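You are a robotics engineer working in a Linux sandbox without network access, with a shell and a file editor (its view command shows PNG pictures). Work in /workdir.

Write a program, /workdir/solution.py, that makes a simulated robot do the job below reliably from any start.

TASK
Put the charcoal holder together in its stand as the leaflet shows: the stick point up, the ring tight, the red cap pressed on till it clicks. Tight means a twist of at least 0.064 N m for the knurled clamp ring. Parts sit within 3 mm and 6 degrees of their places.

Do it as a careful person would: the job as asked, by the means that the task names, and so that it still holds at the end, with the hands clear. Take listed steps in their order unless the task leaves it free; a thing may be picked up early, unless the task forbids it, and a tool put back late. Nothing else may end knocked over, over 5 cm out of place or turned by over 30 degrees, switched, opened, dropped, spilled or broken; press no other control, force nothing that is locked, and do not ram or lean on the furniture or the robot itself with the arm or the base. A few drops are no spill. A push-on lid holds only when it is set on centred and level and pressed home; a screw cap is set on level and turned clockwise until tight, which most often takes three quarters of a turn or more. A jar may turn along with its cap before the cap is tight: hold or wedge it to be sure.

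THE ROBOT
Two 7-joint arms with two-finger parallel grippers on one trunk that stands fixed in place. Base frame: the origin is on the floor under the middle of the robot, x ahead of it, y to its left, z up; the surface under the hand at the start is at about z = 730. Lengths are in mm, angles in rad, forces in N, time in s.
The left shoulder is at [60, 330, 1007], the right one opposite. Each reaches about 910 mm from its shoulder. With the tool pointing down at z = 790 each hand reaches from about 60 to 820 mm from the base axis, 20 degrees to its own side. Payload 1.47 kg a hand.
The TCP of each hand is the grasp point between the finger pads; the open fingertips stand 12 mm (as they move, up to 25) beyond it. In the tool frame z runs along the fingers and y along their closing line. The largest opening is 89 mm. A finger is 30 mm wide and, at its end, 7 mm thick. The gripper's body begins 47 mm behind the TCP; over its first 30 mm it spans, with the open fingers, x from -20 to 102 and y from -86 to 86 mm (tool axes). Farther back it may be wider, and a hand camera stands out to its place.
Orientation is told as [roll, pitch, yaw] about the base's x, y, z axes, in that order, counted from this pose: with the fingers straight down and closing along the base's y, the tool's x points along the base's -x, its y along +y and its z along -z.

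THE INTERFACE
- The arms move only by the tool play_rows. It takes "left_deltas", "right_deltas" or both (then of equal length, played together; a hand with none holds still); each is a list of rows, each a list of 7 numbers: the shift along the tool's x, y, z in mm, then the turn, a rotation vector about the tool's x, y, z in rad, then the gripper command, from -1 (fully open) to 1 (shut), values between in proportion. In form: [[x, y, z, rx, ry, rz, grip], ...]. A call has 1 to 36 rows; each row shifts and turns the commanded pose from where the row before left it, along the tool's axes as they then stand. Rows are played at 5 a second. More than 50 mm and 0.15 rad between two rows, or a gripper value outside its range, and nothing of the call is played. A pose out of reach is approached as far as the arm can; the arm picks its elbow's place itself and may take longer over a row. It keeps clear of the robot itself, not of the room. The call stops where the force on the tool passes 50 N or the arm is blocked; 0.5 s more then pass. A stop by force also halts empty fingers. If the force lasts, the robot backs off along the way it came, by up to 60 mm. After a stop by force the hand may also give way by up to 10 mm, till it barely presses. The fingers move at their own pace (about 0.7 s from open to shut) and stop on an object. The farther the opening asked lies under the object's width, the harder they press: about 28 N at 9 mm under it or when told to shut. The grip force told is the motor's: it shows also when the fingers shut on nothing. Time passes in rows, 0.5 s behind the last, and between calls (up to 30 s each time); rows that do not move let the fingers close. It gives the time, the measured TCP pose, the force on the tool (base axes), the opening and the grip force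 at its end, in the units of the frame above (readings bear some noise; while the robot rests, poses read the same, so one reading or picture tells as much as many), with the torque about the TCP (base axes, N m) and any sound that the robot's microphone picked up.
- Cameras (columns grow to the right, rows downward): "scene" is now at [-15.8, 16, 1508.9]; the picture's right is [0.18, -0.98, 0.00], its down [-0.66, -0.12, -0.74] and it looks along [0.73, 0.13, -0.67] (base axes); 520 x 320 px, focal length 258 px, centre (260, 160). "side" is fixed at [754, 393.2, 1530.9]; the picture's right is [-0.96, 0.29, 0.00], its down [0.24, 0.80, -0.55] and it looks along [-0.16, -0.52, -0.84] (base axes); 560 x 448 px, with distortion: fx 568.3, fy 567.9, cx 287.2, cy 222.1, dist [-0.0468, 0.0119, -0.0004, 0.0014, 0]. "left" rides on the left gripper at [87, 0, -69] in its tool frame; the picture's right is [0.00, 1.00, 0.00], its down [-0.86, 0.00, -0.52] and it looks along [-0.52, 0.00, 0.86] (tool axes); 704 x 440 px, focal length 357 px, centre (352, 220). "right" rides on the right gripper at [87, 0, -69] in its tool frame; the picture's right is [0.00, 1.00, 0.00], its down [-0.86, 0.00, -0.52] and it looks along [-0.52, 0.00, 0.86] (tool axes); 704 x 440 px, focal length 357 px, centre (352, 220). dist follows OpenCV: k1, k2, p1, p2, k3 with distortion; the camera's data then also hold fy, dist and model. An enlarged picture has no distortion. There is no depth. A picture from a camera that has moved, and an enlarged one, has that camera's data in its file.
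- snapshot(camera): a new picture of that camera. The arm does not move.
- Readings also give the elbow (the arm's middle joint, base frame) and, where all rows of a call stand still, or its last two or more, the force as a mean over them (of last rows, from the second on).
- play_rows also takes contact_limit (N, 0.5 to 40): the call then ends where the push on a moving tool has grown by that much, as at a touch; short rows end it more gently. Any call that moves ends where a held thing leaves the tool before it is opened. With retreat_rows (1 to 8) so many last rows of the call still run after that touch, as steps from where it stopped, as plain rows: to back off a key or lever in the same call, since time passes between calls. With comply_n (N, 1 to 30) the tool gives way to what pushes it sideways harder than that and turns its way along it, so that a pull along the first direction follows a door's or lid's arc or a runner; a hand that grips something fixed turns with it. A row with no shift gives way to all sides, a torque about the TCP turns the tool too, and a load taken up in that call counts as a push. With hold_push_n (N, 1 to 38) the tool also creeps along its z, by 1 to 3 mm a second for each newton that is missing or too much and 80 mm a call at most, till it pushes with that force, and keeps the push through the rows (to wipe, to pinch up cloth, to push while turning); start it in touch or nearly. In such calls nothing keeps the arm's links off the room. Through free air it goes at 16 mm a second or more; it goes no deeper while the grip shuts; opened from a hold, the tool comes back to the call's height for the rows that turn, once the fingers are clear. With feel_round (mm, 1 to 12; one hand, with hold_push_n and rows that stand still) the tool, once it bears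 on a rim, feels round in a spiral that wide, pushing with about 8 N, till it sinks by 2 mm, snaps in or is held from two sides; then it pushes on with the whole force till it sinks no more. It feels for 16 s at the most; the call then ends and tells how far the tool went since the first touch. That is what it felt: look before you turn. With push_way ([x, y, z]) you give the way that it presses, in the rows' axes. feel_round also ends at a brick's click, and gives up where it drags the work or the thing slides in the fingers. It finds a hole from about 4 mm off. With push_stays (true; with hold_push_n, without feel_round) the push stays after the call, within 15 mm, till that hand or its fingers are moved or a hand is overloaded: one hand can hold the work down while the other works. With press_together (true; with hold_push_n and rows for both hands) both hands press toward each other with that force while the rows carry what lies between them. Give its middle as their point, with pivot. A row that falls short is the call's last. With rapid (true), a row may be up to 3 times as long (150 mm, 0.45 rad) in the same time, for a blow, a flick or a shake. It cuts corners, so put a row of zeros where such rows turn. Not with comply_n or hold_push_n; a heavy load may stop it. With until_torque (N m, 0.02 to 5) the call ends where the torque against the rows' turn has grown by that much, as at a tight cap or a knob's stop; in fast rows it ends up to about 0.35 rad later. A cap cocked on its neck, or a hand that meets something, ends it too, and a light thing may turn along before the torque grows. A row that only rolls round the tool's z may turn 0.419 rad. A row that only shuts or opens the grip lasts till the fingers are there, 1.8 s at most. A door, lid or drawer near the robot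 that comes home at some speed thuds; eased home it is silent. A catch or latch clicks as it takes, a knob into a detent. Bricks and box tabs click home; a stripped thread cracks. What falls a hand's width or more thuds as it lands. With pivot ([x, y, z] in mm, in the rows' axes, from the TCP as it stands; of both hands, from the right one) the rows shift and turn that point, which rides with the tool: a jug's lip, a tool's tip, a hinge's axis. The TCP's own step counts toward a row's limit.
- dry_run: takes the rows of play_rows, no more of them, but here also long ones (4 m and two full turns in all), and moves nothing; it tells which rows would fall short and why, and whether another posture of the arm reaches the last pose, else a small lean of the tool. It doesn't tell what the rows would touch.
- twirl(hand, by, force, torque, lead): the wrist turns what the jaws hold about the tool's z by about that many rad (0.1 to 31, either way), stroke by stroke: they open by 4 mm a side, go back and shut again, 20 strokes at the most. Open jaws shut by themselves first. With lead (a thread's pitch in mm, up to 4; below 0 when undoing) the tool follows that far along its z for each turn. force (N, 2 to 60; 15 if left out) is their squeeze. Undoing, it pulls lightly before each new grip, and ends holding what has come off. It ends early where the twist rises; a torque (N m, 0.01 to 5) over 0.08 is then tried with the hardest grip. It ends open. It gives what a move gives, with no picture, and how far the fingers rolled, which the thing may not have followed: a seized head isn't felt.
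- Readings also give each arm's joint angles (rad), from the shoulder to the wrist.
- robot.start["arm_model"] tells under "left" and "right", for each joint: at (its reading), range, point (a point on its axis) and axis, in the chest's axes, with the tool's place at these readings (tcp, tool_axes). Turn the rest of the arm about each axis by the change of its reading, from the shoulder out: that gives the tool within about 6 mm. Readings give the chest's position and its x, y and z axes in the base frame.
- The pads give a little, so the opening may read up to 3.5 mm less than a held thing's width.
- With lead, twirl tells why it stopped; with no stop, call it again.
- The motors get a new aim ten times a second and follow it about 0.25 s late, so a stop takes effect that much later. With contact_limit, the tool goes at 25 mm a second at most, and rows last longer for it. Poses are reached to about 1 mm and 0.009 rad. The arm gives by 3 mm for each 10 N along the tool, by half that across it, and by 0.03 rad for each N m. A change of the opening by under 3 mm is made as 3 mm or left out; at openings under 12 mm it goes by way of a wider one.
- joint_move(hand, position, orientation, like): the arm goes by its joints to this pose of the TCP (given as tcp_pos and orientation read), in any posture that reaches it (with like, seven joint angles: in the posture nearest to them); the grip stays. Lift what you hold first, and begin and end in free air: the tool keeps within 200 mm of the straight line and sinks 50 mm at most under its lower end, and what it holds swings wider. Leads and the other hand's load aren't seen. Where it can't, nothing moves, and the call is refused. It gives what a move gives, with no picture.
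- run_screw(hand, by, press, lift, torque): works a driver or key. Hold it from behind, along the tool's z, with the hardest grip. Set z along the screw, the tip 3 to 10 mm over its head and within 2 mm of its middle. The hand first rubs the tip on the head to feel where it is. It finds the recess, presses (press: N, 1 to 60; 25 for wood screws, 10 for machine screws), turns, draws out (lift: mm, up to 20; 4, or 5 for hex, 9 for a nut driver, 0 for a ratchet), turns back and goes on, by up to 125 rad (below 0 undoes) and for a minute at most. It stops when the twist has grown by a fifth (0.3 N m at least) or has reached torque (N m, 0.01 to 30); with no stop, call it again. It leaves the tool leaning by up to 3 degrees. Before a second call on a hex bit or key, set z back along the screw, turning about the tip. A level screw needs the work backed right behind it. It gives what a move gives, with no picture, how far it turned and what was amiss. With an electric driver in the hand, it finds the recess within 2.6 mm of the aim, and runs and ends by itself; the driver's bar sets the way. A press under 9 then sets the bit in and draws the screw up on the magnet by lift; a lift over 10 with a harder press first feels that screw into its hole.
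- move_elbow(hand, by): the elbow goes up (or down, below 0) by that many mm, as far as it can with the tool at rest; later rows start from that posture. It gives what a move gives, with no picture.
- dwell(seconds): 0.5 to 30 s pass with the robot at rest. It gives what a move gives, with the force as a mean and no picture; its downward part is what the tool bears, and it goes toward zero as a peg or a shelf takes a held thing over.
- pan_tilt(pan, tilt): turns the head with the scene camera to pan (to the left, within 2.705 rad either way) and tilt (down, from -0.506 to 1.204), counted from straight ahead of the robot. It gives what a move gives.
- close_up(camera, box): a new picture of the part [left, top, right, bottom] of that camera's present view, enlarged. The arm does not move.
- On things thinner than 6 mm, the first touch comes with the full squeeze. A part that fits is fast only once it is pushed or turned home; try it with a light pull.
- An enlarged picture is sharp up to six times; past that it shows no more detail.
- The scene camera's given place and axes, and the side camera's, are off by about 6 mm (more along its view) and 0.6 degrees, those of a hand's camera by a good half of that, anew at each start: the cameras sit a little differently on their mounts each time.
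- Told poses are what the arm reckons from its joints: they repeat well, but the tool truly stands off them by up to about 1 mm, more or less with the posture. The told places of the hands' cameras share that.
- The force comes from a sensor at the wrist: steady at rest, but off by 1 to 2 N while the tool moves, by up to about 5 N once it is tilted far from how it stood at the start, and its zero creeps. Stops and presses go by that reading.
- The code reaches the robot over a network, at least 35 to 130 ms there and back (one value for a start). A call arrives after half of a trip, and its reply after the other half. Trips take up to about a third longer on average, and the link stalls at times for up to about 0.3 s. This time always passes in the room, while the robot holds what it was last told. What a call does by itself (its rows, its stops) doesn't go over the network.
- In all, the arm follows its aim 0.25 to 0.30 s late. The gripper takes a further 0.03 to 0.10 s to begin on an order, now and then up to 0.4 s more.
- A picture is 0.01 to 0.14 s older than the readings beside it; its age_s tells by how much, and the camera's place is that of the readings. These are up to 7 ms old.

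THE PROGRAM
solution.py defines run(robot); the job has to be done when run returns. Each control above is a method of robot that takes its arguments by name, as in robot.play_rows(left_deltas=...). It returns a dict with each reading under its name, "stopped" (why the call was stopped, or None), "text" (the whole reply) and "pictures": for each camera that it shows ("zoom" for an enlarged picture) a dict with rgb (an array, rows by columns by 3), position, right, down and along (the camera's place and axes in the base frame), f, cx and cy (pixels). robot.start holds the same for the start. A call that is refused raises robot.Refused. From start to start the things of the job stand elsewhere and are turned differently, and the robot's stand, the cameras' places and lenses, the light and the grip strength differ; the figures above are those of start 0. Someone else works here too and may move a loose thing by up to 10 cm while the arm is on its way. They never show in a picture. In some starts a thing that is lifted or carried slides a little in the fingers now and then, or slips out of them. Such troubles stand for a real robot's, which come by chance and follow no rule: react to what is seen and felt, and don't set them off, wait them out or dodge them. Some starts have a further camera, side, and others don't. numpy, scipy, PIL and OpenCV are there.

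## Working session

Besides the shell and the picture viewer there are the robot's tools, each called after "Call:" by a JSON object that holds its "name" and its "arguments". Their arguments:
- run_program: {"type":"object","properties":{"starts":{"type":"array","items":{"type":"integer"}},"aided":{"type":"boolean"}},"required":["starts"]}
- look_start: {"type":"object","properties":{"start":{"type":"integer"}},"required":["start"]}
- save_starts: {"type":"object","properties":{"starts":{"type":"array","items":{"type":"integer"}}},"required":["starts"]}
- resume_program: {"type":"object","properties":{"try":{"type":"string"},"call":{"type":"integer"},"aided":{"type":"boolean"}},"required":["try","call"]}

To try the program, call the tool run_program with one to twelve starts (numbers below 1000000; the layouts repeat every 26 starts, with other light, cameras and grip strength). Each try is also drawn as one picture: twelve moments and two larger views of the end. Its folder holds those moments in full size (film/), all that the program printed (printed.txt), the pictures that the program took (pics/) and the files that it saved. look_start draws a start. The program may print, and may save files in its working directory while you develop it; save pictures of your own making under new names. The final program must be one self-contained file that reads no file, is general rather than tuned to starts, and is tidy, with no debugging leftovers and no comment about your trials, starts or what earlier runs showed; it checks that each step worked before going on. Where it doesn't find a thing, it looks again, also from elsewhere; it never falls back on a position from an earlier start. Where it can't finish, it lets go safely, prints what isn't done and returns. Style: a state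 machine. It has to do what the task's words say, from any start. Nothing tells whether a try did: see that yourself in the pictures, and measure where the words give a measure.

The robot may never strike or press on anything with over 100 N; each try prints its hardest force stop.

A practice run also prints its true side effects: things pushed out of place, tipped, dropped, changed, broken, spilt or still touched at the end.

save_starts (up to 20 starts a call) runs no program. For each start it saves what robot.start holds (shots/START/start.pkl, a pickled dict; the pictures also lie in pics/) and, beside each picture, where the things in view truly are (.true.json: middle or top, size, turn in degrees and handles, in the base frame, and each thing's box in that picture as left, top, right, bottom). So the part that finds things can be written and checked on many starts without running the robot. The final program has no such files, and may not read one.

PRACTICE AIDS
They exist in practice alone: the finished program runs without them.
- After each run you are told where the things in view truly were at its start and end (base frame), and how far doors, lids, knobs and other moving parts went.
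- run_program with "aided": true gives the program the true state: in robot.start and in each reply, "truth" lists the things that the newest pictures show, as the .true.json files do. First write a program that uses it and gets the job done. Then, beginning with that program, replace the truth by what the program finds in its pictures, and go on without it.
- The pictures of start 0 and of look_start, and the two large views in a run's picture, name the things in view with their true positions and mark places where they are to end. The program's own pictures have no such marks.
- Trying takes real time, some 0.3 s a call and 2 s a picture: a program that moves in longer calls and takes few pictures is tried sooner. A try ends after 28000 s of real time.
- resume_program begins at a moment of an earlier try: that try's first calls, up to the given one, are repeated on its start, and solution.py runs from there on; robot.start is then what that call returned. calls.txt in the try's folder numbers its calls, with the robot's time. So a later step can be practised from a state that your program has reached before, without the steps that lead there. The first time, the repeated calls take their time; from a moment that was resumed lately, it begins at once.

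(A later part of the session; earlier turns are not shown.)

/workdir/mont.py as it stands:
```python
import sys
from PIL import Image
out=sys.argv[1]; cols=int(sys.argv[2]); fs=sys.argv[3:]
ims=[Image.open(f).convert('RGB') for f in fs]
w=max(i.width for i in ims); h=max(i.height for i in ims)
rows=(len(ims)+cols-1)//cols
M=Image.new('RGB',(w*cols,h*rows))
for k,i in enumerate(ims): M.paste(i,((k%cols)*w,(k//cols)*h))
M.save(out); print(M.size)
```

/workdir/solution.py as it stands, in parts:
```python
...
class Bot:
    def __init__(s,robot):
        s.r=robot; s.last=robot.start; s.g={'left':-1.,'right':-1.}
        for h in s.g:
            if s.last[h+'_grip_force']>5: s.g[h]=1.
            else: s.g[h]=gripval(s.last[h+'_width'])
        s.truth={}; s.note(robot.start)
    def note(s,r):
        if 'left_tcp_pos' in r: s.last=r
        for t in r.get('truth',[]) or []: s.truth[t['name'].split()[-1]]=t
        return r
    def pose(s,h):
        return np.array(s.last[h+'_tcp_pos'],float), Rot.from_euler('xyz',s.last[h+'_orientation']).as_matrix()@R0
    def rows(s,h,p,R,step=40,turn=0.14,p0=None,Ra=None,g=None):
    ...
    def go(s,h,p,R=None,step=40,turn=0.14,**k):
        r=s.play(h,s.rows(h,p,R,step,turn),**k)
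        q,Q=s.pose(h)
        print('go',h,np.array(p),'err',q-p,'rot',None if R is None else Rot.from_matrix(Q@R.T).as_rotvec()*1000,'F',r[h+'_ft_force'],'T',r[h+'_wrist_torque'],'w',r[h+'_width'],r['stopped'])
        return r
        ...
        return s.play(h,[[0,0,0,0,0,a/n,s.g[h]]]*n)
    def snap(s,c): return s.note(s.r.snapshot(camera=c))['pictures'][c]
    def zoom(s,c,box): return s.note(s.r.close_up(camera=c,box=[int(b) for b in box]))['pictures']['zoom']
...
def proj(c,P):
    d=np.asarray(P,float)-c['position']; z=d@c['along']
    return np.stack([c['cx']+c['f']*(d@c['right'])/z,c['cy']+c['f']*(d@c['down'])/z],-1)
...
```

```bash
cd /workdir; cat > lib.py <<'E'
import math, time, pickle
import numpy as np, cv2
from scipy.spatial.transform import Rotation as Rot, Slerp
np.set_printoptions(precision=2, suppress=True, linewidth=160)
R0=np.diag([-1.,1.,-1.]); UP=np.array([0,0,1.])
def rz(a): return Rot.from_rotvec([0,0,a]).as_matrix()
def ry(a): return Rot.from_rotvec([0,a,0]).as_matrix()
def att(az,tilt,roll=math.pi): return rz(az)@ry(-tilt)@rz(roll)@R0
def rpy(R): return Rot.from_matrix(R@R0.T).as_euler('xyz')
SH={'left':np.array([60,330,1007.]),'right':np.array([60,-330,1007.])}
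def gripval(w): return float(np.clip(1-2*w/88.7,-1,1))
LIKE=[0.5,0.3,-0.3,1.9,0.2,0.5,0]
class Bot:
    def __init__(s,robot):
        s.r=robot; s.last=robot.start; s.g={'left':-1.,'right':-1.}; s.cmd={}
        for h in s.g:
            if s.last[h+'_grip_force']>5: s.g[h]=1.
            else: s.g[h]=gripval(s.last[h+'_width'])
            s.cmd[h]=s.pose(h)
        s.truth={}; s.note(robot.start)
    def note(s,r):
        if 'left_tcp_pos' in r: s.last=r
        for t in r.get('truth',[]) or []: s.truth[t['name'].split()[-1]]=t
        return r
    def pose(s,h):
        return np.array(s.last[h+'_tcp_pos'],float), Rot.from_euler('xyz',s.last[h+'_orientation']).as_matrix()@R0
    def rows(s,h,p,R,step=40,turn=0.14,p0=None,Ra=None,g=None):
        if p0 is None: p0,Ra=s.cmd[h]
        p=np.array(p,float)
        if R is None: R=Ra
        rv=Rot.from_matrix(Ra.T@R).as_rotvec()
        n=max(1,math.ceil(np.linalg.norm(p-p0)/step),math.ceil(np.linalg.norm(rv)/turn))
        out=[];Rc=Ra
        for i in range(n):
            out.append([*(Rc.T@(p-p0)/n),*(rv/n),s.g[h] if g is None else g])
            Rc=Rc@Rot.from_rotvec(rv/n).as_matrix()
        return [[float(x) for x in r] for r in out]
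    def play(s,h,rows,**k):
        for i in range(0,len(rows),36):
            r=s.note(s.r.play_rows(**{h+'_deltas':rows[i:i+36]},**k))
            p,R=s.cmd[h]
            for w in rows[i:i+36]:
                p=p+R@np.array(w[:3]); R=R@Rot.from_rotvec(w[3:6]).as_matrix()
            s.cmd[h]=(p,R)
            if r['stopped'] or 'hold_push_n' in k or 'comply_n' in k or 'out of reach' in r['text']:
                s.cmd[h]=s.pose(h)
            if r['stopped']: break
        return r
    def rep(s,h,tag=''):
        r=s.last; q,Q=s.pose(h); p,R=s.cmd[h]
        extra=[l for l in r['text'].split('\n') if not l.startswith(('time_s','left_','right_','chest','head','left joints','right joints'))]
        print(tag,h,'at',q,'err',q-p,'rot',np.round(Rot.from_matrix(Q@R.T).as_rotvec()*1000),'F',r[h+'_ft_force'],'T',r[h+'_wrist_torque'],'w',r[h+'_width'],r[h+'_grip_force'],extra or '')
    def go(s,h,p,R=None,step=40,turn=0.14,**k):
        r=s.play(h,s.rows(h,p,R,step,turn),**k); s.rep(h,'go'); return r
    def by(s,h,d,step=40,**k): return s.go(h,s.cmd[h][0]+d,None,step,**k)
    def jm(s,h,p,R,like=LIKE):
        r=s.note(s.r.joint_move(hand=h,position=[float(x) for x in p],orientation=[float(x) for x in rpy(R)],like=like))
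        s.cmd[h]=(np.array(p,float),R); s.rep(h,'jm'); print(r[h+'_joint angles'])
    def grip(s,h,w):
        s.g[h]=gripval(w)
        r=s.play(h,[[0,0,0,0,0,0,s.g[h]]]); s.rep(h,'grip'); return r
    def still(s,h,n=2,**k):
        r=s.play(h,[[0,0,0,0,0,0,s.g[h]]]*n,**k); s.rep(h,'still'); return r
    def snap(s,c): return s.note(s.r.snapshot(camera=c))['pictures'][c]
    def zoom(s,c,box): return s.note(s.r.close_up(camera=c,box=[int(b) for b in box]))['pictures']['zoom']
    def zoomat(s,c,P,mm,cam=None):
        cam=cam or s.snap(c); u=proj(cam,P); H,W=cam['rgb'].shape[:2]
        hh=min(H/2,mm/2*cam['f']/((np.array(P)-cam['position'])@cam['along'])); hw=hh*W/H
        x=np.clip(u[0],hw,W-hw); y=np.clip(u[1],hh,H-hh)
        return s.zoom(c,[x-hw,y-hh,x+hw,y+hh])
    def show(s,*names):
        for n in names: t=s.truth[n]; print('  TRUTH',n,t['centre'],t['yaw'],t['tilt'],t['foot_top_z'])
def az(h,p): return math.atan2(p[1]-SH[h][1],p[0]-SH[h][0])
def proj(c,P):
    d=np.asarray(P,float)-c['position']; z=d@c['along']
    return np.stack([c['cx']+c['f']*(d@c['right'])/z,c['cy']+c['f']*(d@c['down'])/z],-1)
def near60(a,want): return a+round((want-a)/(math.pi/3))*math.pi/3
def at(t,z): return np.array([t['centre'][0],t['centre'][1],z],float)
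E
cat > exp.py <<'E'
def run(robot):
    b=Bot(robot); T=b.truth; h='right'
    b.jm('left',[450,250,1000],att(0,0.55))
    b.jm(h,[500,-200,1000],att(0.1,0.55))
    # side views
    b.go(h,[560,-130,830],att(0,0.0))
    b.jm(h,[600,-130,960],att(0,0.7,0.0),like=[0.4,0.3,-0.3,1.9,0.2,0.5,-2.9])
    b.go(h,[610,-130,840],att(0,0.7,0.0))
    c=b.snap(h)
    for n,mm in (('collet',50),('ring',50),('cap',60),('barrel',110),('stick',110)):
        b.zoomat(h,T[n]['centre'],mm,c)
    b.go(h,[600,-130,960],att(0,0.7,0.0))
    b.jm(h,[600,-200,960],att(0.0,0.55))
    B=T['barrel']; S=T['stand']
    a=near60(math.radians(B['yaw']+90),az(h,B['centre']))
    R=att(a,0.55)
    b.g[h]=gripval(45)
    b.go(h,at(B,880),R); b.snap(h)
    b.go(h,at(B,815),R,step=15); b.snap(h)
    b.grip(h,0); b.snap(h); b.show('barrel')
    b.by(h,[0,0,20],step=5); b.by(h,[0,0,90]); b.snap(h); b.show('barrel')
    a=near60(math.radians(S['yaw']+90),az(h,S['centre']))
    R=att(a,0.55)
    b.go(h,at(S,925),R); b.snap(h)
    b.go(h,at(S,852),R); b.snap(h); b.zoomat('side',at(S,770),100); b.show('barrel','stand')
    for i in range(6):
        r=b.by(h,[0,0,-7],step=3,contact_limit=5)
        if r['stopped']: break
    b.still(h); b.still(h); b.snap(h); b.zoomat('side',at(S,770),100); b.show('barrel','stand')
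E
cat lib.py exp.py > solution.py; cat > last.sh <<'E'
d=$(ls -d runs/*|tail -1); echo $d; cut -c1-${1:-330} $d/printed.txt; ls $d/pics | grep png | tr '\n' ' '
E
```

```text
(no output)
```

Call:
{"name": "run_program", "arguments": {"starts": [0], "aided": true}}

```text
start 0: the program ran to its end; ended at 43 s after 39 calls; force stops 0; side effects: holder barrel is still touched; picture: runs/006_start0/film.png
truly, at the start (base frame, mm): iron holder stand middle [701.0, 61.0, 748.0], turned -104.0 degrees; walnut holder barrel middle [730.0, -190.0, 782.0], turned -90.0 degrees; brass collet middle [665.0, -95.0, 763.0], turned -90.0 degrees; thick charcoal stick middle [730.0, -125.0, 777.0], turned -90.0 degrees; knurled clamp ring middle [665.0, -165.0, 764.0], turned -90.0 degrees; red point cap middle [730.0, -65.0, 767.0], turned -90.0 degrees; holder parts board middle [705.0, -130.0, 746.0], turned -90.0 degrees
truly, at the end (base frame, mm): iron holder stand middle [701.0, 61.0, 748.0], turned -104.0 degrees; walnut holder barrel middle [702.0, 61.0, 785.0], turned -44.0 degrees; brass collet middle [665.0, -95.0, 763.0], turned -90.0 degrees; thick charcoal stick middle [730.0, -125.0, 777.0], turned -90.0 degrees; knurled clamp ring middle [665.0, -165.0, 764.0], turned -90.0 degrees; red point cap middle [730.0, -65.0, 767.0], turned -90.0 degrees; holder parts board middle [705.0, -130.0, 746.0], turned -90.0 degrees; leaflet middle [955.0, -17.0, 863.0], turned -89.0 degrees
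rot [-2. -1.  1.] F [-0.4, -0.2, 0.3] T [0.08, -0.03, 0.04] w 88.7 0.1 
[0.913, 0.014, -0.667, 2.265, -0.361, 0.349, 0.555]
go right at [ 730.3 -190.3  881. ] err [ 0.3 -0.3  1. ] rot [ 0.  2. -0.] F [-0.5, 0.2, 0.7] T [0.05, -0.05, 0.03] w 44.9 0.0 
go right at [ 730.2 -189.9  815.5] err [0.2 0.1 0.5] rot [-0.  0.  0.] F [-0.2, 0.0, 0.7] T [0.04, 0.0, 0.03] w 44.9 0.0 
grip right at [ 730.  -189.9  815. ] err [0.  0.1 0. ] rot [-0.  0.  0.] F [-0.2, 0.5, 0.8] T [0.06, 0.02, 0.02] w 20.1 28.2 
  TRUTH barrel [730.0, -190.0, 782.0] -90.0 0 [735.0, 829.0]
go right at [ 729.9 -190.2  835.4] err [-0.1 -0.2  0.4] rot [-2.  1. -1.] F [-0.5, -0.1, 0.6] T [0.06, -0.02, 0.04] w 20.1 28.0 
go right at [ 729.6 -189.9  925.2] err [-0.4  0.1  0.2] rot [-2.  2. -1.] F [-0.5, 0.6, 0.1] T [-0.02, -0.04, -0.02] w 20.1 28.3 
  TRUTH barrel [730.0, -190.0, 892.0] -90.0 0 [845.0, 939.0]
go right at [701.2  60.9 925.4] err [ 0.2 -0.1  0.4] rot [-1. -5. -3.] F [0.2, -0.1, 0.0] T [0.05, 0.02, 0.02] w 20.1 27.9 
go right at [701.2  60.5 852. ] err [ 0.2 -0.5  0. ] rot [ 3. -0. -2.] F [-0.4, 0.1, 0.4] T [0.02, -0.02, 0.0] w 20.1 27.5 
  TRUTH barrel [701.0, 61.0, 819.0] -44.0 0 [772.0, 866.0]
  TRUTH stand [701.0, 61.0, 748.0] -104.0 0 [730.0, 766.0]
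go right at [701.1  61.1 845.6] err [0.1 0.1 0.6] rot [ 1.  1. -2.] F [-0.3, 0.3, 0.4] T [-0.02, 0.0, 0.0] w 20.1 28.1 
go right at [701.2  61.1 838.5] err [0.2 0.1 0.5] rot [ 1.  1. -0.] F [-0.7, -0.3, 0.4] T [0.06, -0.07, -0.01] w 20.1 28.0 
go right at [701.1  60.9 831.2] err [ 0.1 -0.1  0.2] rot [ 1.  1. -0.] F [-0.5, 0.2, 0.4] T [0.0, -0.04, 0.0] w 20.1 28.2 
go right at [701.4  61.  823.8] err [ 0.4  0.  -0.2] rot [ 1.  1. -0.] F [-0.1, 0.2, 0.6] T [-0.02, 0.04, 0.01] w 20.1 27.6 
go right at [701.3  61.  818.1] err [0.3 0.  1.1] rot [-0. -0. -1.] F [-0.3, 0.1, 1.3] T [0.01, -0.01, 0.01] w 20.1 27.9 
go right at [701.3  61.  818.1] err [0. 0. 0.] rot [0. 0. 0.] F [-0.5, -0.2, 1.3] T [-0.01, -0.01, 0.0] w 20.1 28.1 ["stopped in row 3 (right hand): the force on the tool changed by as much as was asked; the commanded pose now lies on the row's line, as far along as the tool got"]
still right at [701.3  61.  818.1] err [0. 0. 0.] rot [0. 0. 0.] F [-0.3, -0.1, 0.9] T [-0.01, 0.01, 0.01] w 20.1 27.6 
still right at [701.4  61.  818.1] err [0.1 0.  0. ] rot [1. 1. 1.] F [-0.4, 0.0, 0.8] T [0.01, 0.0, 0.01] w 20.1 27.6 
  TRUTH barrel [702.0, 61.0, 785.0] -44.0 0 [738.0, 832.0]
  TRUTH stand [701.0, 61.0, 748.0] -104.0 0 [730.0, 766.0]
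```

```bash
cd /workdir; sh last.sh | head -16; ls runs/006*/pics | grep png | tr '\n' ' '
```

```text
runs/006_start0
jm left at [ 450.5  250.5 1000.1] err [0.5 0.5 0.1] rot [-4. -0. -1.] F [-0.1, -0.1, -0.1] T [0.01, -0.02, 0.01] w 88.7 0.0 
[0.298, -0.623, -0.065, 2.707, -0.307, 0.539, 0.459]
jm right at [ 499.7 -200.   999.7] err [-0.3  0.  -0.3] rot [2. 0. 1.] F [-0.3, 0.3, 0.3] T [0.02, -0.01, 0.0] w 88.7 0.1 
[0.349, -0.382, -0.04, 2.538, -0.276, 0.459, 0.422]
go right at [ 560.  -129.8  829.4] err [ 0.   0.2 -0.6] rot [-2.  0. -0.] F [-0.1, 0.0, 0.3] T [-0.01, -0.02, -0.01] w 88.7 0.0 
jm right at [ 599.7 -130.3  959.6] err [-0.3 -0.3 -0.4] rot [-2. -0. -1.] F [-0.8, 0.3, 0.7] T [0.02, -0.01, 0.01] w 88.7 0.1 
[0.99, 0.079, -0.648, 2.238, -0.808, 0.253, -2.053]
go right at [ 610.4 -130.1  840.2] err [ 0.4 -0.1  0.2] rot [-2. -0. -1.] F [-0.7, 0.2, 0.6] T [0.05, -0.02, 0.03] w 88.7 0.0 
go right at [ 599.3 -130.1  959.8] err [-0.7 -0.1 -0.2] rot [-2.  2. -1.] F [-0.6, 0.5, 0.4] T [0.02, -0.03, 0.0] w 88.7 0.0 
jm right at [ 600.  -199.8  960.3] err [0.  0.2 0.3] rot [-2. -1.  1.] F [-0.4, -0.2, 0.3] T [0.08, -0.03, 0.04] w 88.7 0.1 
[0.913, 0.014, -0.667, 2.265, -0.361, 0.349, 0.555]
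go right at [ 730.3 -190.3  881. ] err [ 0.3 -0.3  1. ] rot [ 0.  2. -0.] F [-0.5, 0.2, 0.7] T [0.05, -0.05, 0.03] w 44.9 0.0 
go right at [ 730.2 -189.9  815.5] err [0.2 0.1 0.5] rot [-0.  0.  0.] F [-0.2, 0.0, 0.7] T [0.04, 0.0, 0.03] w 44.9 0.0 
grip right at [ 730.  -189.9  815. ] err [0.  0.1 0. ] rot [-0.  0.  0.] F [-0.2, 0.5, 0.8] T [0.06, 0.02, 0.02] w 20.1 28.2 
  TRUTH barrel [730.0, -190.0, 782.0] -90.0 0 [735.0, 829.0]
000_left.png 000_right.png 000_scene.png 000_side.png 008_right.png 009_zoom.png 010_zoom.png 011_zoom.png 012_zoom.png 013_zoom.png 018_right.png 020_right.png 022_right.png 026_right.png 028_right.png 030_right.png 031_side.png 032_zoom.png 043_right.png 044_side.png 045_zoom.png 
```

```bash
cd /workdir; python3 mont.py tmp/a.png 2 runs/006_start0/pics/{008_right,009_zoom,010_zoom,011_zoom,012_zoom,013_zoom}.png;  python3 mont.py tmp/b.png 2 runs/006_start0/pics/{018_right,022_right,028_right,030_right,032_zoom,045_zoom}.png
```

```text
(1408, 1320)
(1408, 1335)
```

View /workdir/tmp/a.png

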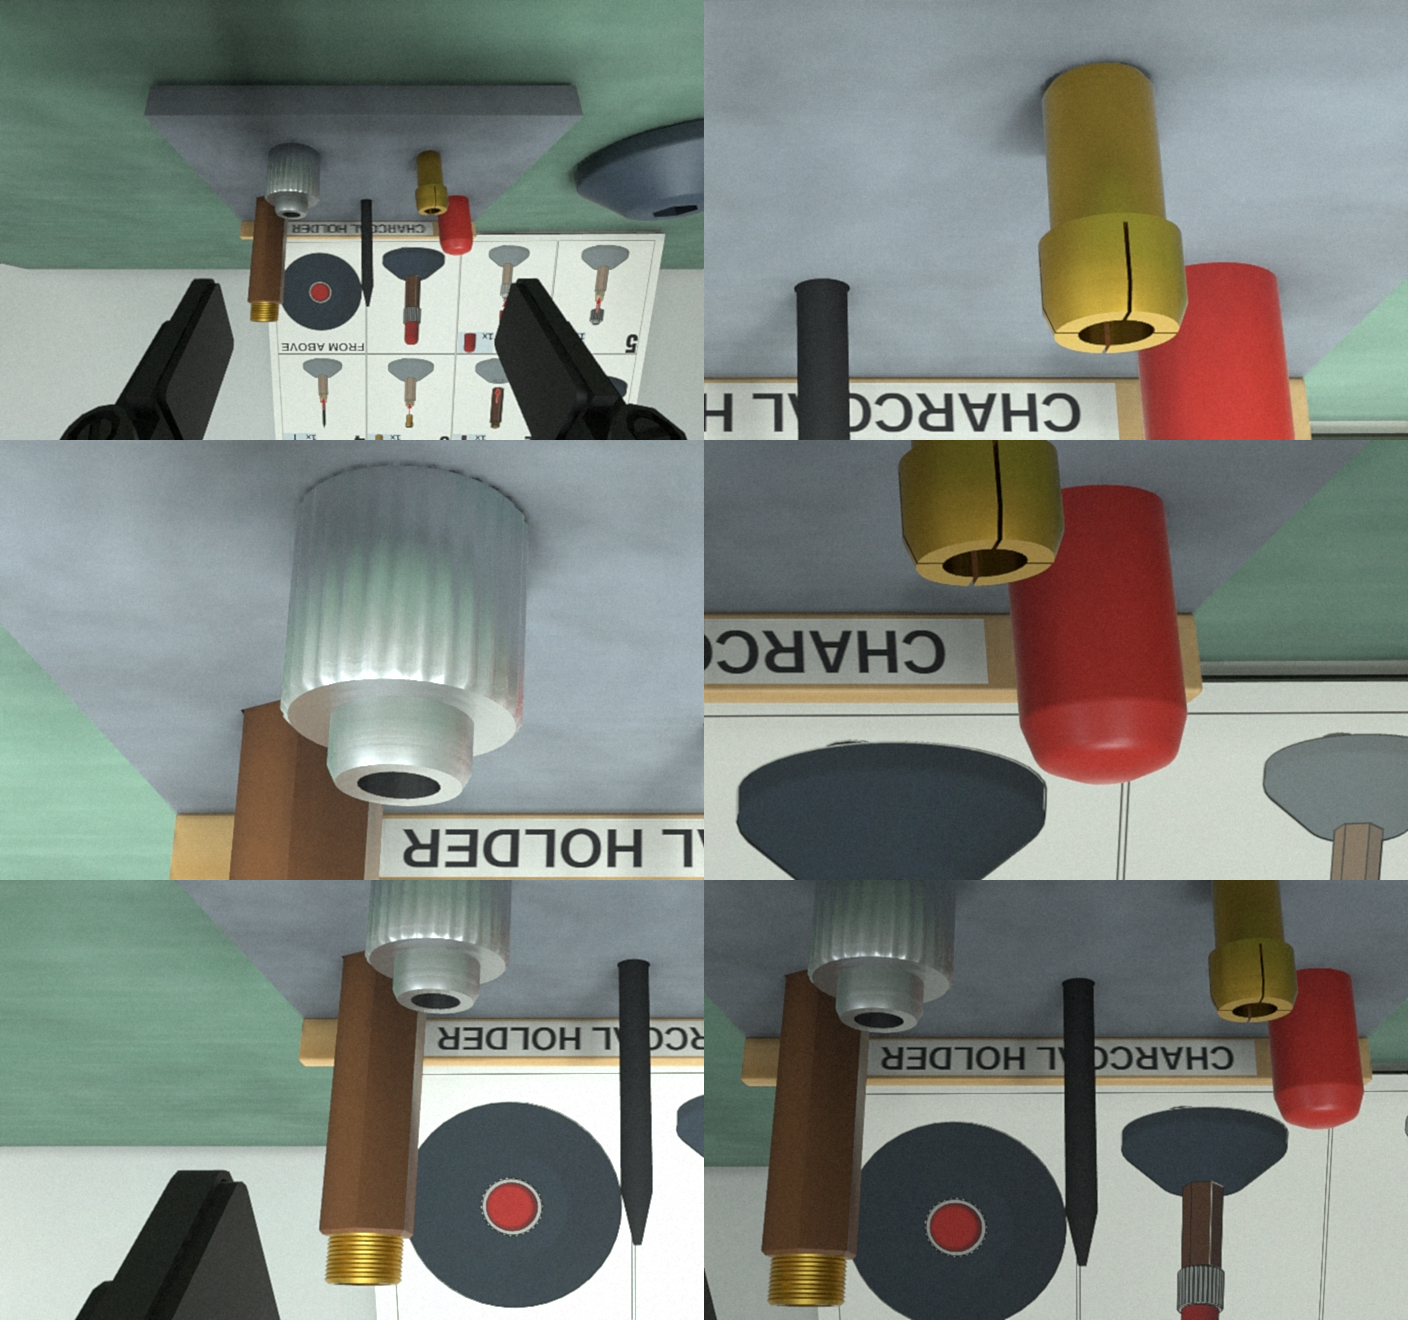

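View /workdir/tmp/b.png

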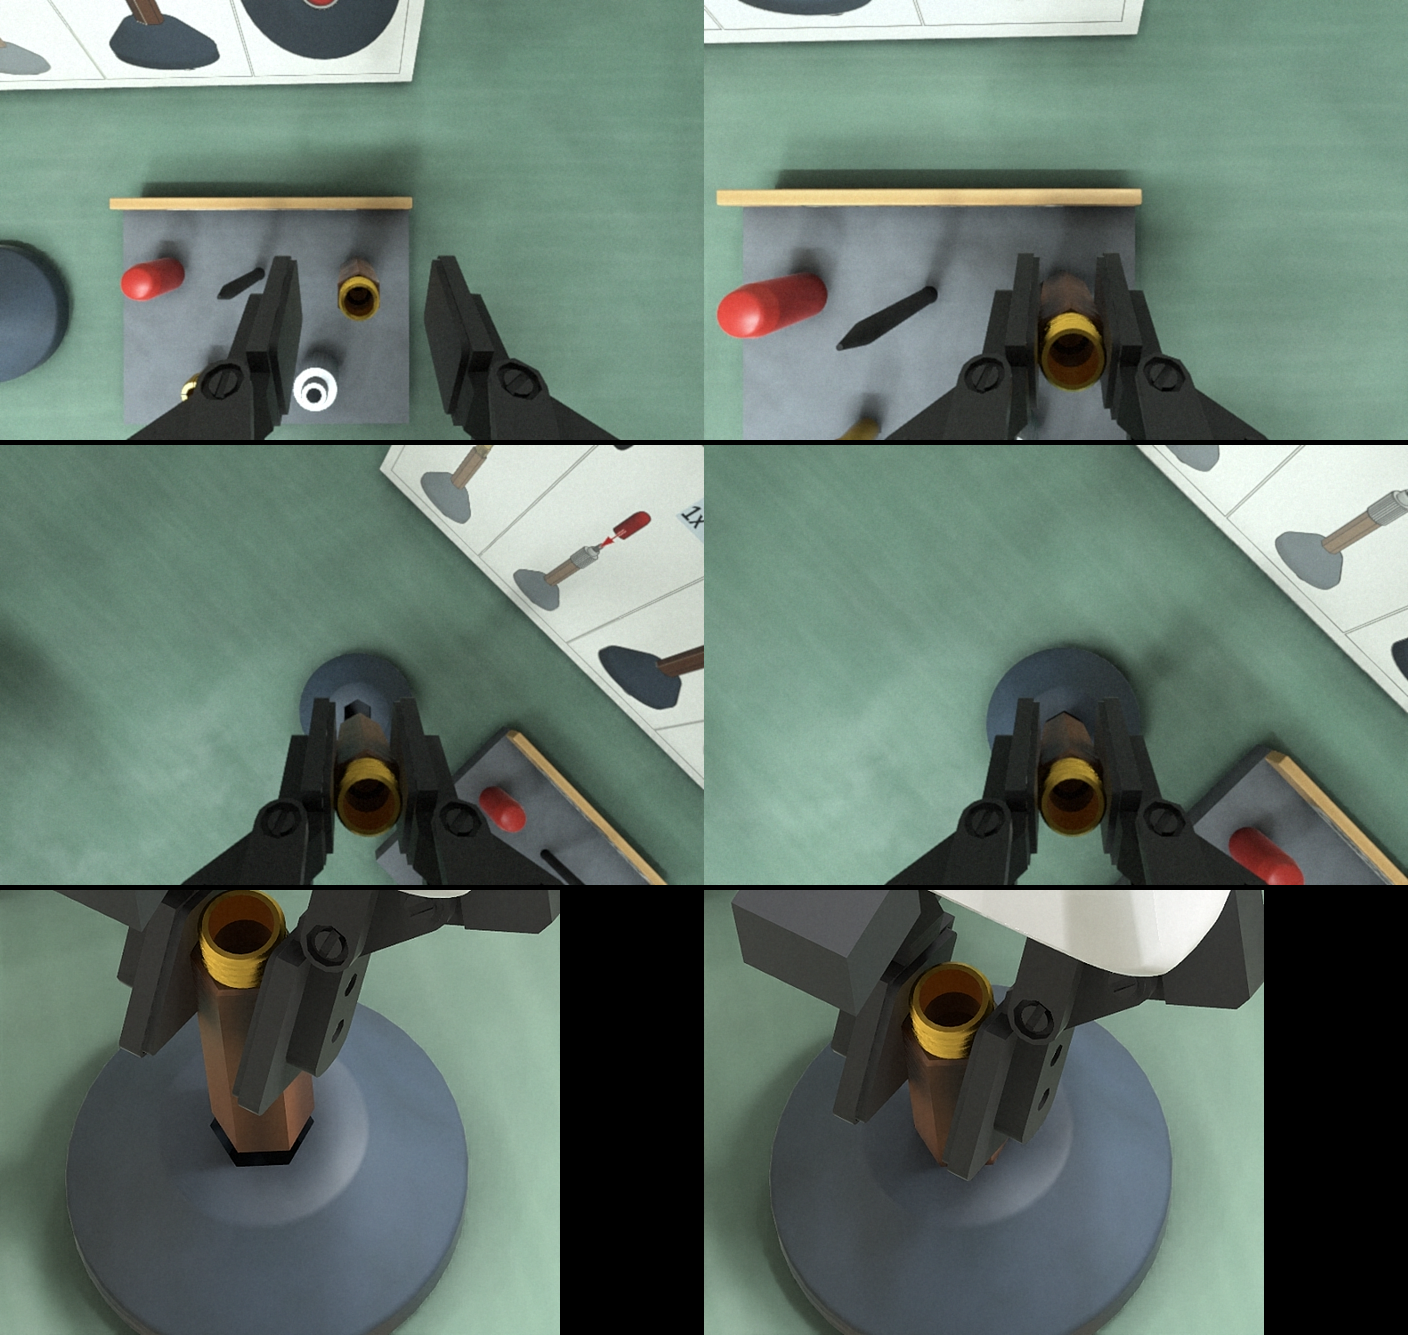

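```bash
cd /workdir; cat > exp.py <<'E'
def run(robot):
    b=Bot(robot); T=b.truth; h='right'
    S=dict(centre=[701,61,748]); 
    b.grip(h,40); b.by(h,[0,0,110]); c=b.snap(h); b.show('barrel'); b.zoomat(h,at(S,832),40,c)
    # observer
    b.jm('left',[560,250,980],att(-1.2,0.7,0.0),like=[0.9,0.3,-0.6,1.9,0.2,0.5,2.5])
    a=-1.0; p=np.array([701,61,0])-np.array([math.cos(a),math.sin(a),0])*110+[0,0,860]
    b.go('left',p,att(a,0.7,0.0))
    def obs(z=845,mm=70): b.zoomat('left',at(S,z),mm)
    obs()
    def pick(P,z,w):
        R=att(az(h,P),0.55); b.g[h]=gripval(w)
        b.go(h,[P[0],P[1],930],R); b.go(h,[P[0],P[1],z+30],R); b.go(h,[P[0],P[1],z],R,step=10); b.grip(h,0); b.snap(h)
        b.by(h,[0,0,20],step=5); b.go(h,[P[0],P[1],970],R)
    def place(name,z0,n):
        R=att(az(h,S['centre']),0.55)
        b.go(h,at(S,970),R); b.go(h,at(S,z0),R); b.snap(h); b.show(name); obs()
        for i in range(n):
            r=b.by(h,[0,0,-6],step=3,contact_limit=3)
            if r['stopped']: break
        b.still(h); b.snap(h); b.show(name,'barrel'); obs()
    pick([665,-95],798,36); place('collet',832+50+5,6)
    b.grip(h,36); b.by(h,[0,0,80]); c=b.snap(h); b.show('collet','barrel'); b.zoomat(h,at(S,844),40,c); obs()
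    pick([730,-125],818,30); place('stick',844+84+5,12)
    b.grip(h,30); b.by(h,[0,0,80]); c=b.snap(h); b.show('stick','collet','barrel'); b.zoomat(h,at(S,844),40,c); obs()
E
cat lib.py exp.py > solution.py
```

```text
(no output)
```

Call:
{"name": "resume_program", "arguments": {"try": "006_start0", "call": 39, "aided": true}}

```text
start 0: the program ran to its end; ended at 103 s after 68 calls; force stops 0; side effects: none; picture: runs/007_start0/film.png
truly, at the start (base frame, mm): iron holder stand middle [701.0, 61.0, 748.0], turned -104.0 degrees; walnut holder barrel middle [730.0, -190.0, 782.0], turned -90.0 degrees; brass collet middle [665.0, -95.0, 763.0], turned -90.0 degrees; thick charcoal stick middle [730.0, -125.0, 777.0], turned -90.0 degrees; knurled clamp ring middle [665.0, -165.0, 764.0], turned -90.0 degrees; red point cap middle [730.0, -65.0, 767.0], turned -90.0 degrees; holder parts board middle [705.0, -130.0, 746.0], turned -90.0 degrees
truly, at the end (base frame, mm): iron holder stand middle [701.0, 61.0, 748.0], turned -104.0 degrees; walnut holder barrel middle [701.0, 61.0, 785.0], turned -44.0 degrees; brass collet middle [701.0, 61.0, 827.0], turned -81.0 degrees; thick charcoal stick middle [701.0, 61.0, 831.0], turned -76.0 degrees; knurled clamp ring middle [665.0, -165.0, 764.0], turned -90.0 degrees; red point cap middle [730.0, -65.0, 767.0], turned -90.0 degrees; holder parts board middle [705.0, -130.0, 746.0], turned -90.0 degrees; leaflet middle [955.0, -17.0, 863.0], turned -89.0 degrees
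, 0.6] T [0.04, 0.01, 0.02] w 8.0 27.6 
go right at [700.4  60.1 970.2] err [-0.6 -0.9  0.2] rot [ 4. -1.  6.] F [0.2, -0.5, 0.2] T [0.1, 0.0, 0.06] w 8.0 27.6 
go right at [700.6  60.8 933. ] err [-0.4 -0.2  0. ] rot [5. 1. 6.] F [-0.1, -0.2, 0.0] T [0.07, -0.01, 0.03] w 8.0 28.2 
  TRUTH stick [701.0, 61.0, 891.0] -76.0 1 [848.0, 934.0]
go right at [700.9  60.6 928.1] err [-0.1 -0.4  1.1] rot [5. 1. 6.] F [-0.4, 0.7, 0.7] T [-0.05, -0.02, -0.03] w 8.0 27.8 
go right at [700.9  60.6 921.5] err [-0.1 -0.4  0.5] rot [ 4. -1.  6.] F [-0.2, 0.1, 0.6] T [0.03, -0.02, 0.0] w 8.0 27.8 
go right at [700.2  60.5 914.7] err [-0.8 -0.5 -0.3] rot [4. 0. 6.] F [-0.1, 0.1, 0.6] T [0.03, 0.0, 0.01] w 8.0 28.2 
go right at [700.4  60.4 909. ] err [-0.6 -0.6  0. ] rot [4. 0. 6.] F [-0.3, 0.0, 0.5] T [0.05, -0.01, 0.01] w 8.0 28.2 
go right at [700.7  60.7 903.4] err [-0.3 -0.3  0.4] rot [ 4. -1.  6.] F [-0.2, 0.0, 0.6] T [0.04, -0.01, 0.0] w 8.0 27.6 
go right at [700.6  60.5 897. ] err [-0.4 -0.5  0. ] rot [4. 0. 6.] F [-0.3, 0.0, 0.5] T [0.03, -0.03, 0.0] w 8.0 28.5 
go right at [700.8  60.2 890.5] err [-0.2 -0.8 -0.5] rot [4. 0. 6.] F [-0.3, 0.2, 0.4] T [0.02, -0.04, -0.01] w 8.0 28.2 
go right at [700.8  60.6 884.5] err [-0.2 -0.4 -0.5] rot [ 4. -1.  6.] F [-0.2, 0.2, 0.6] T [0.03, 0.0, 0.01] w 8.0 28.0 
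go right at [701.1  60.5 878.8] err [ 0.1 -0.5 -0.2] rot [ 5. -0.  6.] F [-0.3, 0.2, 0.2] T [0.05, -0.05, 0.0] w 8.0 28.2 
go right at [700.5  60.3 872.5] err [-0.5 -0.7 -0.5] rot [ 4. -1.  6.] F [-0.2, 0.3, 0.8] T [-0.01, -0.02, -0.01] w 8.0 27.9 
go right at [701.   60.3 872.5] err [0. 0. 0.] rot [0. 0. 0.] F [-0.1, 0.1, 1.6] T [0.04, -0.01, 0.01] w 8.0 27.9 ["stopped in row 2 (right hand): the force on the tool changed by as much as was asked; the commanded pose now lies on the row's line, as far along as the tool got"]
still right at [701.   60.3 872.5] err [0. 0. 0.] rot [0. 0. 0.] F [-0.1, 0.2, 1.2] T [0.03, 0.0, 0.0] w 8.0 27.6 
  TRUTH stick [701.0, 60.0, 831.0] -76.0 1 [788.0, 874.0]
  TRUTH barrel [701.0, 61.0, 785.0] -44.0 0 [738.0, 832.0]
grip right at [700.6  60.3 872.3] err [-0.4  0.  -0.2] rot [0. 0. 0.] F [-0.7, 0.0, 0.4] T [0.04, -0.07, -0.01] w 29.6 0.0 
go right at [700.5  60.3 952.7] err [-0.5  0.   0.2] rot [-1.  1. -0.] F [-0.2, 0.3, 0.2] T [0.02, -0.04, -0.01] w 29.6 0.0 
  TRUTH stick [701.0, 61.0, 831.0] -76.0 0 [788.0, 874.0]
  TRUTH collet [701.0, 61.0, 827.0] -81.0 0 [812.0, 843.0]
  TRUTH barrel [701.0, 61.0, 785.0] -44.0 0 [738.0, 832.0]
```

```bash
cd /workdir; sh last.sh 190
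```

```text
runs/007_start0
grip right at [701.4  60.9 818.2] err [ 0.  -0.1  0. ] rot [0. 0. 0.] F [-0.2, 0.1, 0.7] T [0.0, 0.0, 0.01] w 40.0 0.0 
go right at [701.2  61.1 927.6] err [-0.2  0.1 -0.6] rot [0. 0. 0.] F [-0.3, 0.0, 0.6] T [0.03, -0.01, 0.0] w 40.0 0.0 
  TRUTH barrel [702.0, 61.0, 785.0] -44.0 0 [738.0, 832.0]
jm left at [560.5 250.2 980.9] err [0.5 0.2 0.9] rot [-1.  4.  3.] F [0.1, 0.0, 0.5] T [0.04, 0.04, -0.02] w 88.7 0.0 
[1.47, -0.271, -1.463, 2.19, 0.548, 0.799, 1.571]
go left at [642.5 154.6 859.4] err [ 0.93  1.04 -0.6 ] rot [ 3.  2. -4.] F [0.4, 0.4, 0.1] T [0.01, 0.05, -0.03] w 88.7 0.1 
go right at [664.3 -93.3 930.3] err [-0.7  1.7  0.3] rot [ 0. -3.  1.] F [-0.5, 0.5, 0.3] T [-0.01, -0.05, -0.03] w 36.0 0.0 
go right at [664.9 -95.  827.9] err [-0.1 -0.  -0.1] rot [ 0. -3.  1.] F [-0.4, 0.0, 0.8] T [0.04, 0.0, 0.01] w 36.0 0.0 
go right at [664.4 -94.8 798.1] err [-0.6  0.2  0.1] rot [ 0. -3.  1.] F [-0.4, 0.6, 0.6] T [-0.02, -0.01, -0.02] w 36.0 0.2 
grip right at [664.4 -94.6 798.3] err [-0.6  0.4  0.3] rot [ 2. -2.  2.] F [-0.4, 0.6, 0.8] T [-0.01, -0.01, -0.02] w 15.6 27.6 
go right at [665.2 -94.7 818.5] err [0.2 0.3 0.5] rot [ 2. -2.  2.] F [-0.5, -0.2, 0.4] T [0.07, -0.03, 0.02] w 15.6 28.2 
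go right at [664.4 -93.7 970.1] err [-0.6  1.3  0.1] rot [ 0. -3.  1.] F [-0.3, 0.2, 0.4] T [0.02, 0.0, -0.01] w 15.6 27.6 
go right at [701.2  62.2 969.5] err [ 0.2  1.2 -0.5] rot [-4. -2. -6.] F [-0.4, -0.2, 0.3] T [0.05, -0.02, 0.01] w 15.6 27.3 
go right at [700.8  61.9 886.8] err [-0.2  0.9 -0.2] rot [-2. -1. -5.] F [-0.6, 0.0, 0.4] T [0.03, -0.05, 0.0] w 15.6 27.9 
  TRUTH collet [702.0, 62.0, 852.0] -80.0 0 [836.0, 867.0]
go right at [701.   62.2 880.7] err [ 0.   1.2 -0.3] rot [-2. -1. -5.] F [-0.3, 0.2, 0.3] T [0.02, -0.01, 0.0] w 15.6 27.9 
go right at [700.9  61.9 874.3] err [-0.1  0.9 -0.7] rot [-2. -1. -5.] F [-0.4, 0.1, 0.3] T [0.02, -0.04, 0.0] w 15.6 27.9 
go right at [701.1  61.9 868.2] err [ 0.1  0.9 -0.8] rot [-2. -1. -5.] F [-0.3, -0.1, 0.1] T [0.06, -0.03, 0.0] w 15.6 27.8 
go right at [701.   62.1 862.4] err [ 0.   1.1 -0.6] rot [-2. -1. -5.] F [-0.3, 0.4, 0.6] T [-0.01, 0.0, -0.02] w 15.6 28.5 
go right at [700.9  62.1 862.5] err [0. 0. 0.] rot [0. 0. 0.] F [-0.1, 0.3, 0.9] T [-0.01, 0.0, -0.01] w 15.6 28.3 ["stopped in row 2 (right hand): the force on the tool changed by as much a
still right at [701.   62.  862.5] err [ 0.1 -0.1  0. ] rot [0. 0. 0.] F [-0.1, 0.4, 0.7] T [-0.01, 0.0, 0.0] w 15.6 28.0 
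  TRUTH collet [702.0, 62.0, 828.0] -80.0 1 [812.0, 843.0]
  TRUTH barrel [701.0, 61.0, 785.0] -44.0 0 [738.0, 832.0]
grip right at [700.8  62.2 862.4] err [-0.1  0.1 -0.1] rot [-1. -0.  8.] F [-0.1, -0.2, 0.6] T [0.07, 0.02, 0.04] w 35.5 0.0 
go right at [700.9  61.  943.1] err [ 0.  -1.1  0.6] rot [-1. -0.  8.] F [-0.1, 0.4, 0.6] T [-0.01, 0.02, -0.01] w 35.5 0.1 
  TRUTH collet [701.0, 61.0, 827.0] -80.0 0 [812.0, 843.0]
  TRUTH barrel [701.0, 61.0, 785.0] -44.0 0 [738.0, 832.0]
go right at [ 730.  -124.8  930.3] err [-0.   0.2  0.3] rot [ 2. -1.  6.] F [-0.5, 0.5, 0.5] T [0.0, -0.03, -0.02] w 29.6 0.1 
go right at [ 730.4 -125.6  848. ] err [ 0.4 -0.6  0. ] rot [-0. -0.  4.] F [-0.4, 0.1, 0.4] T [0.04, -0.02, 0.0] w 29.6 0.0 
go right at [ 730.6 -125.5  818.7] err [ 0.6 -0.5  0.7] rot [-0.  1.  5.] F [-0.3, 0.3, 0.3] T [0.03, -0.02, -0.01] w 29.6 0.1 
grip right at [ 730.5 -125.4  818.5] err [ 0.5 -0.4  0.5] rot [-0. -0.  4.] F [-0.3, 0.4, 0.3] T [0.04, -0.02, 0.0] w 8.0 27.5 
go right at [ 730.3 -125.5  838.4] err [ 0.3 -0.5  0.4] rot [-2. -1.  4.] F [-0.3, 0.0, 0.3] T [0.07, -0.02, 0.02] w 8.0 27.9 
go right at [ 730.1 -125.6  970.4] err [ 0.1 -0.6  0.4] rot [-2.  1.  4.] F [-0.1, 0.1, 0.6] T [0.04, 0.01, 0.02] w 8.0 27.6 
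go right at [700.4  60.1 970.2] err [-0.6 -0.9  0.2] rot [ 4. -1.  6.] F [0.2, -0.5, 0.2] T [0.1, 0.0, 0.06] w 8.0 27.6 
go right at [700.6  60.8 933. ] err [-0.4 -0.2  0. ] rot [5. 1. 6.] F [-0.1, -0.2, 0.0] T [0.07, -0.01, 0.03] w 8.0 28.2 
  TRUTH stick [701.0, 61.0, 891.0] -76.0 1 [848.0, 934.0]
go right at [700.9  60.6 928.1] err [-0.1 -0.4  1.1] rot [5. 1. 6.] F [-0.4, 0.7, 0.7] T [-0.05, -0.02, -0.03] w 8.0 27.8 
go right at [700.9  60.6 921.5] err [-0.1 -0.4  0.5] rot [ 4. -1.  6.] F [-0.2, 0.1, 0.6] T [0.03, -0.02, 0.0] w 8.0 27.8 
go right at [700.2  60.5 914.7] err [-0.8 -0.5 -0.3] rot [4. 0. 6.] F [-0.1, 0.1, 0.6] T [0.03, 0.0, 0.01] w 8.0 28.2 
go right at [700.4  60.4 909. ] err [-0.6 -0.6  0. ] rot [4. 0. 6.] F [-0.3, 0.0, 0.5] T [0.05, -0.01, 0.01] w 8.0 28.2 
go right at [700.7  60.7 903.4] err [-0.3 -0.3  0.4] rot [ 4. -1.  6.] F [-0.2, 0.0, 0.6] T [0.04, -0.01, 0.0] w 8.0 27.6 
go right at [700.6  60.5 897. ] err [-0.4 -0.5  0. ] rot [4. 0. 6.] F [-0.3, 0.0, 0.5] T [0.03, -0.03, 0.0] w 8.0 28.5 
go right at [700.8  60.2 890.5] err [-0.2 -0.8 -0.5] rot [4. 0. 6.] F [-0.3, 0.2, 0.4] T [0.02, -0.04, -0.01] w 8.0 28.2 
go right at [700.8  60.6 884.5] err [-0.2 -0.4 -0.5] rot [ 4. -1.  6.] F [-0.2, 0.2, 0.6] T [0.03, 0.0, 0.01] w 8.0 28.0 
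go right at [701.1  60.5 878.8] err [ 0.1 -0.5 -0.2] rot [ 5. -0.  6.] F [-0.3, 0.2, 0.2] T [0.05, -0.05, 0.0] w 8.0 28.2 
go right at [700.5  60.3 872.5] err [-0.5 -0.7 -0.5] rot [ 4. -1.  6.] F [-0.2, 0.3, 0.8] T [-0.01, -0.02, -0.01] w 8.0 27.9 
go right at [701.   60.3 872.5] err [0. 0. 0.] rot [0. 0. 0.] F [-0.1, 0.1, 1.6] T [0.04, -0.01, 0.01] w 8.0 27.9 ["stopped in row 2 (right hand): the force on the tool changed by as much as
still right at [701.   60.3 872.5] err [0. 0. 0.] rot [0. 0. 0.] F [-0.1, 0.2, 1.2] T [0.03, 0.0, 0.0] w 8.0 27.6 
  TRUTH stick [701.0, 60.0, 831.0] -76.0 1 [788.0, 874.0]
  TRUTH barrel [701.0, 61.0, 785.0] -44.0 0 [738.0, 832.0]
grip right at [700.6  60.3 872.3] err [-0.4  0.  -0.2] rot [0. 0. 0.] F [-0.7, 0.0, 0.4] T [0.04, -0.07, -0.01] w 29.6 0.0 
go right at [700.5  60.3 952.7] err [-0.5  0.   0.2] rot [-1.  1. -0.] F [-0.2, 0.3, 0.2] T [0.02, -0.04, -0.01] w 29.6 0.0 
  TRUTH stick [701.0, 61.0, 831.0] -76.0 0 [788.0, 874.0]
  TRUTH collet [701.0, 61.0, 827.0] -81.0 0 [812.0, 843.0]
  TRUTH barrel [701.0, 61.0, 785.0] -44.0 0 [738.0, 832.0]
046_zoom.png 050_right.png 051_zoom.png 054_left.png 055_zoom.png 061_right.png 068_right.png 069_left.png 070_zoom.png 078_right.png 079_left.png 080_zoom.png 083_right.png 084_zoom.png 085_left.png 086_zoom.png 092_right.png 098_right.png 099_left.png 100_zoom.png 116_right.png 117_left.png 118_zoom.png 121_right.png 122_zoom.png 123_left.png 124_zoom.png 
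```

```bash
cd /workdir; python3 mont.py tmp/a.png 2 runs/007_start0/pics/{051_zoom,061_right,070_zoom,080_zoom,084_zoom,092_right,100_zoom,124_zoom}.png
```

```text
(1408, 1760)
```

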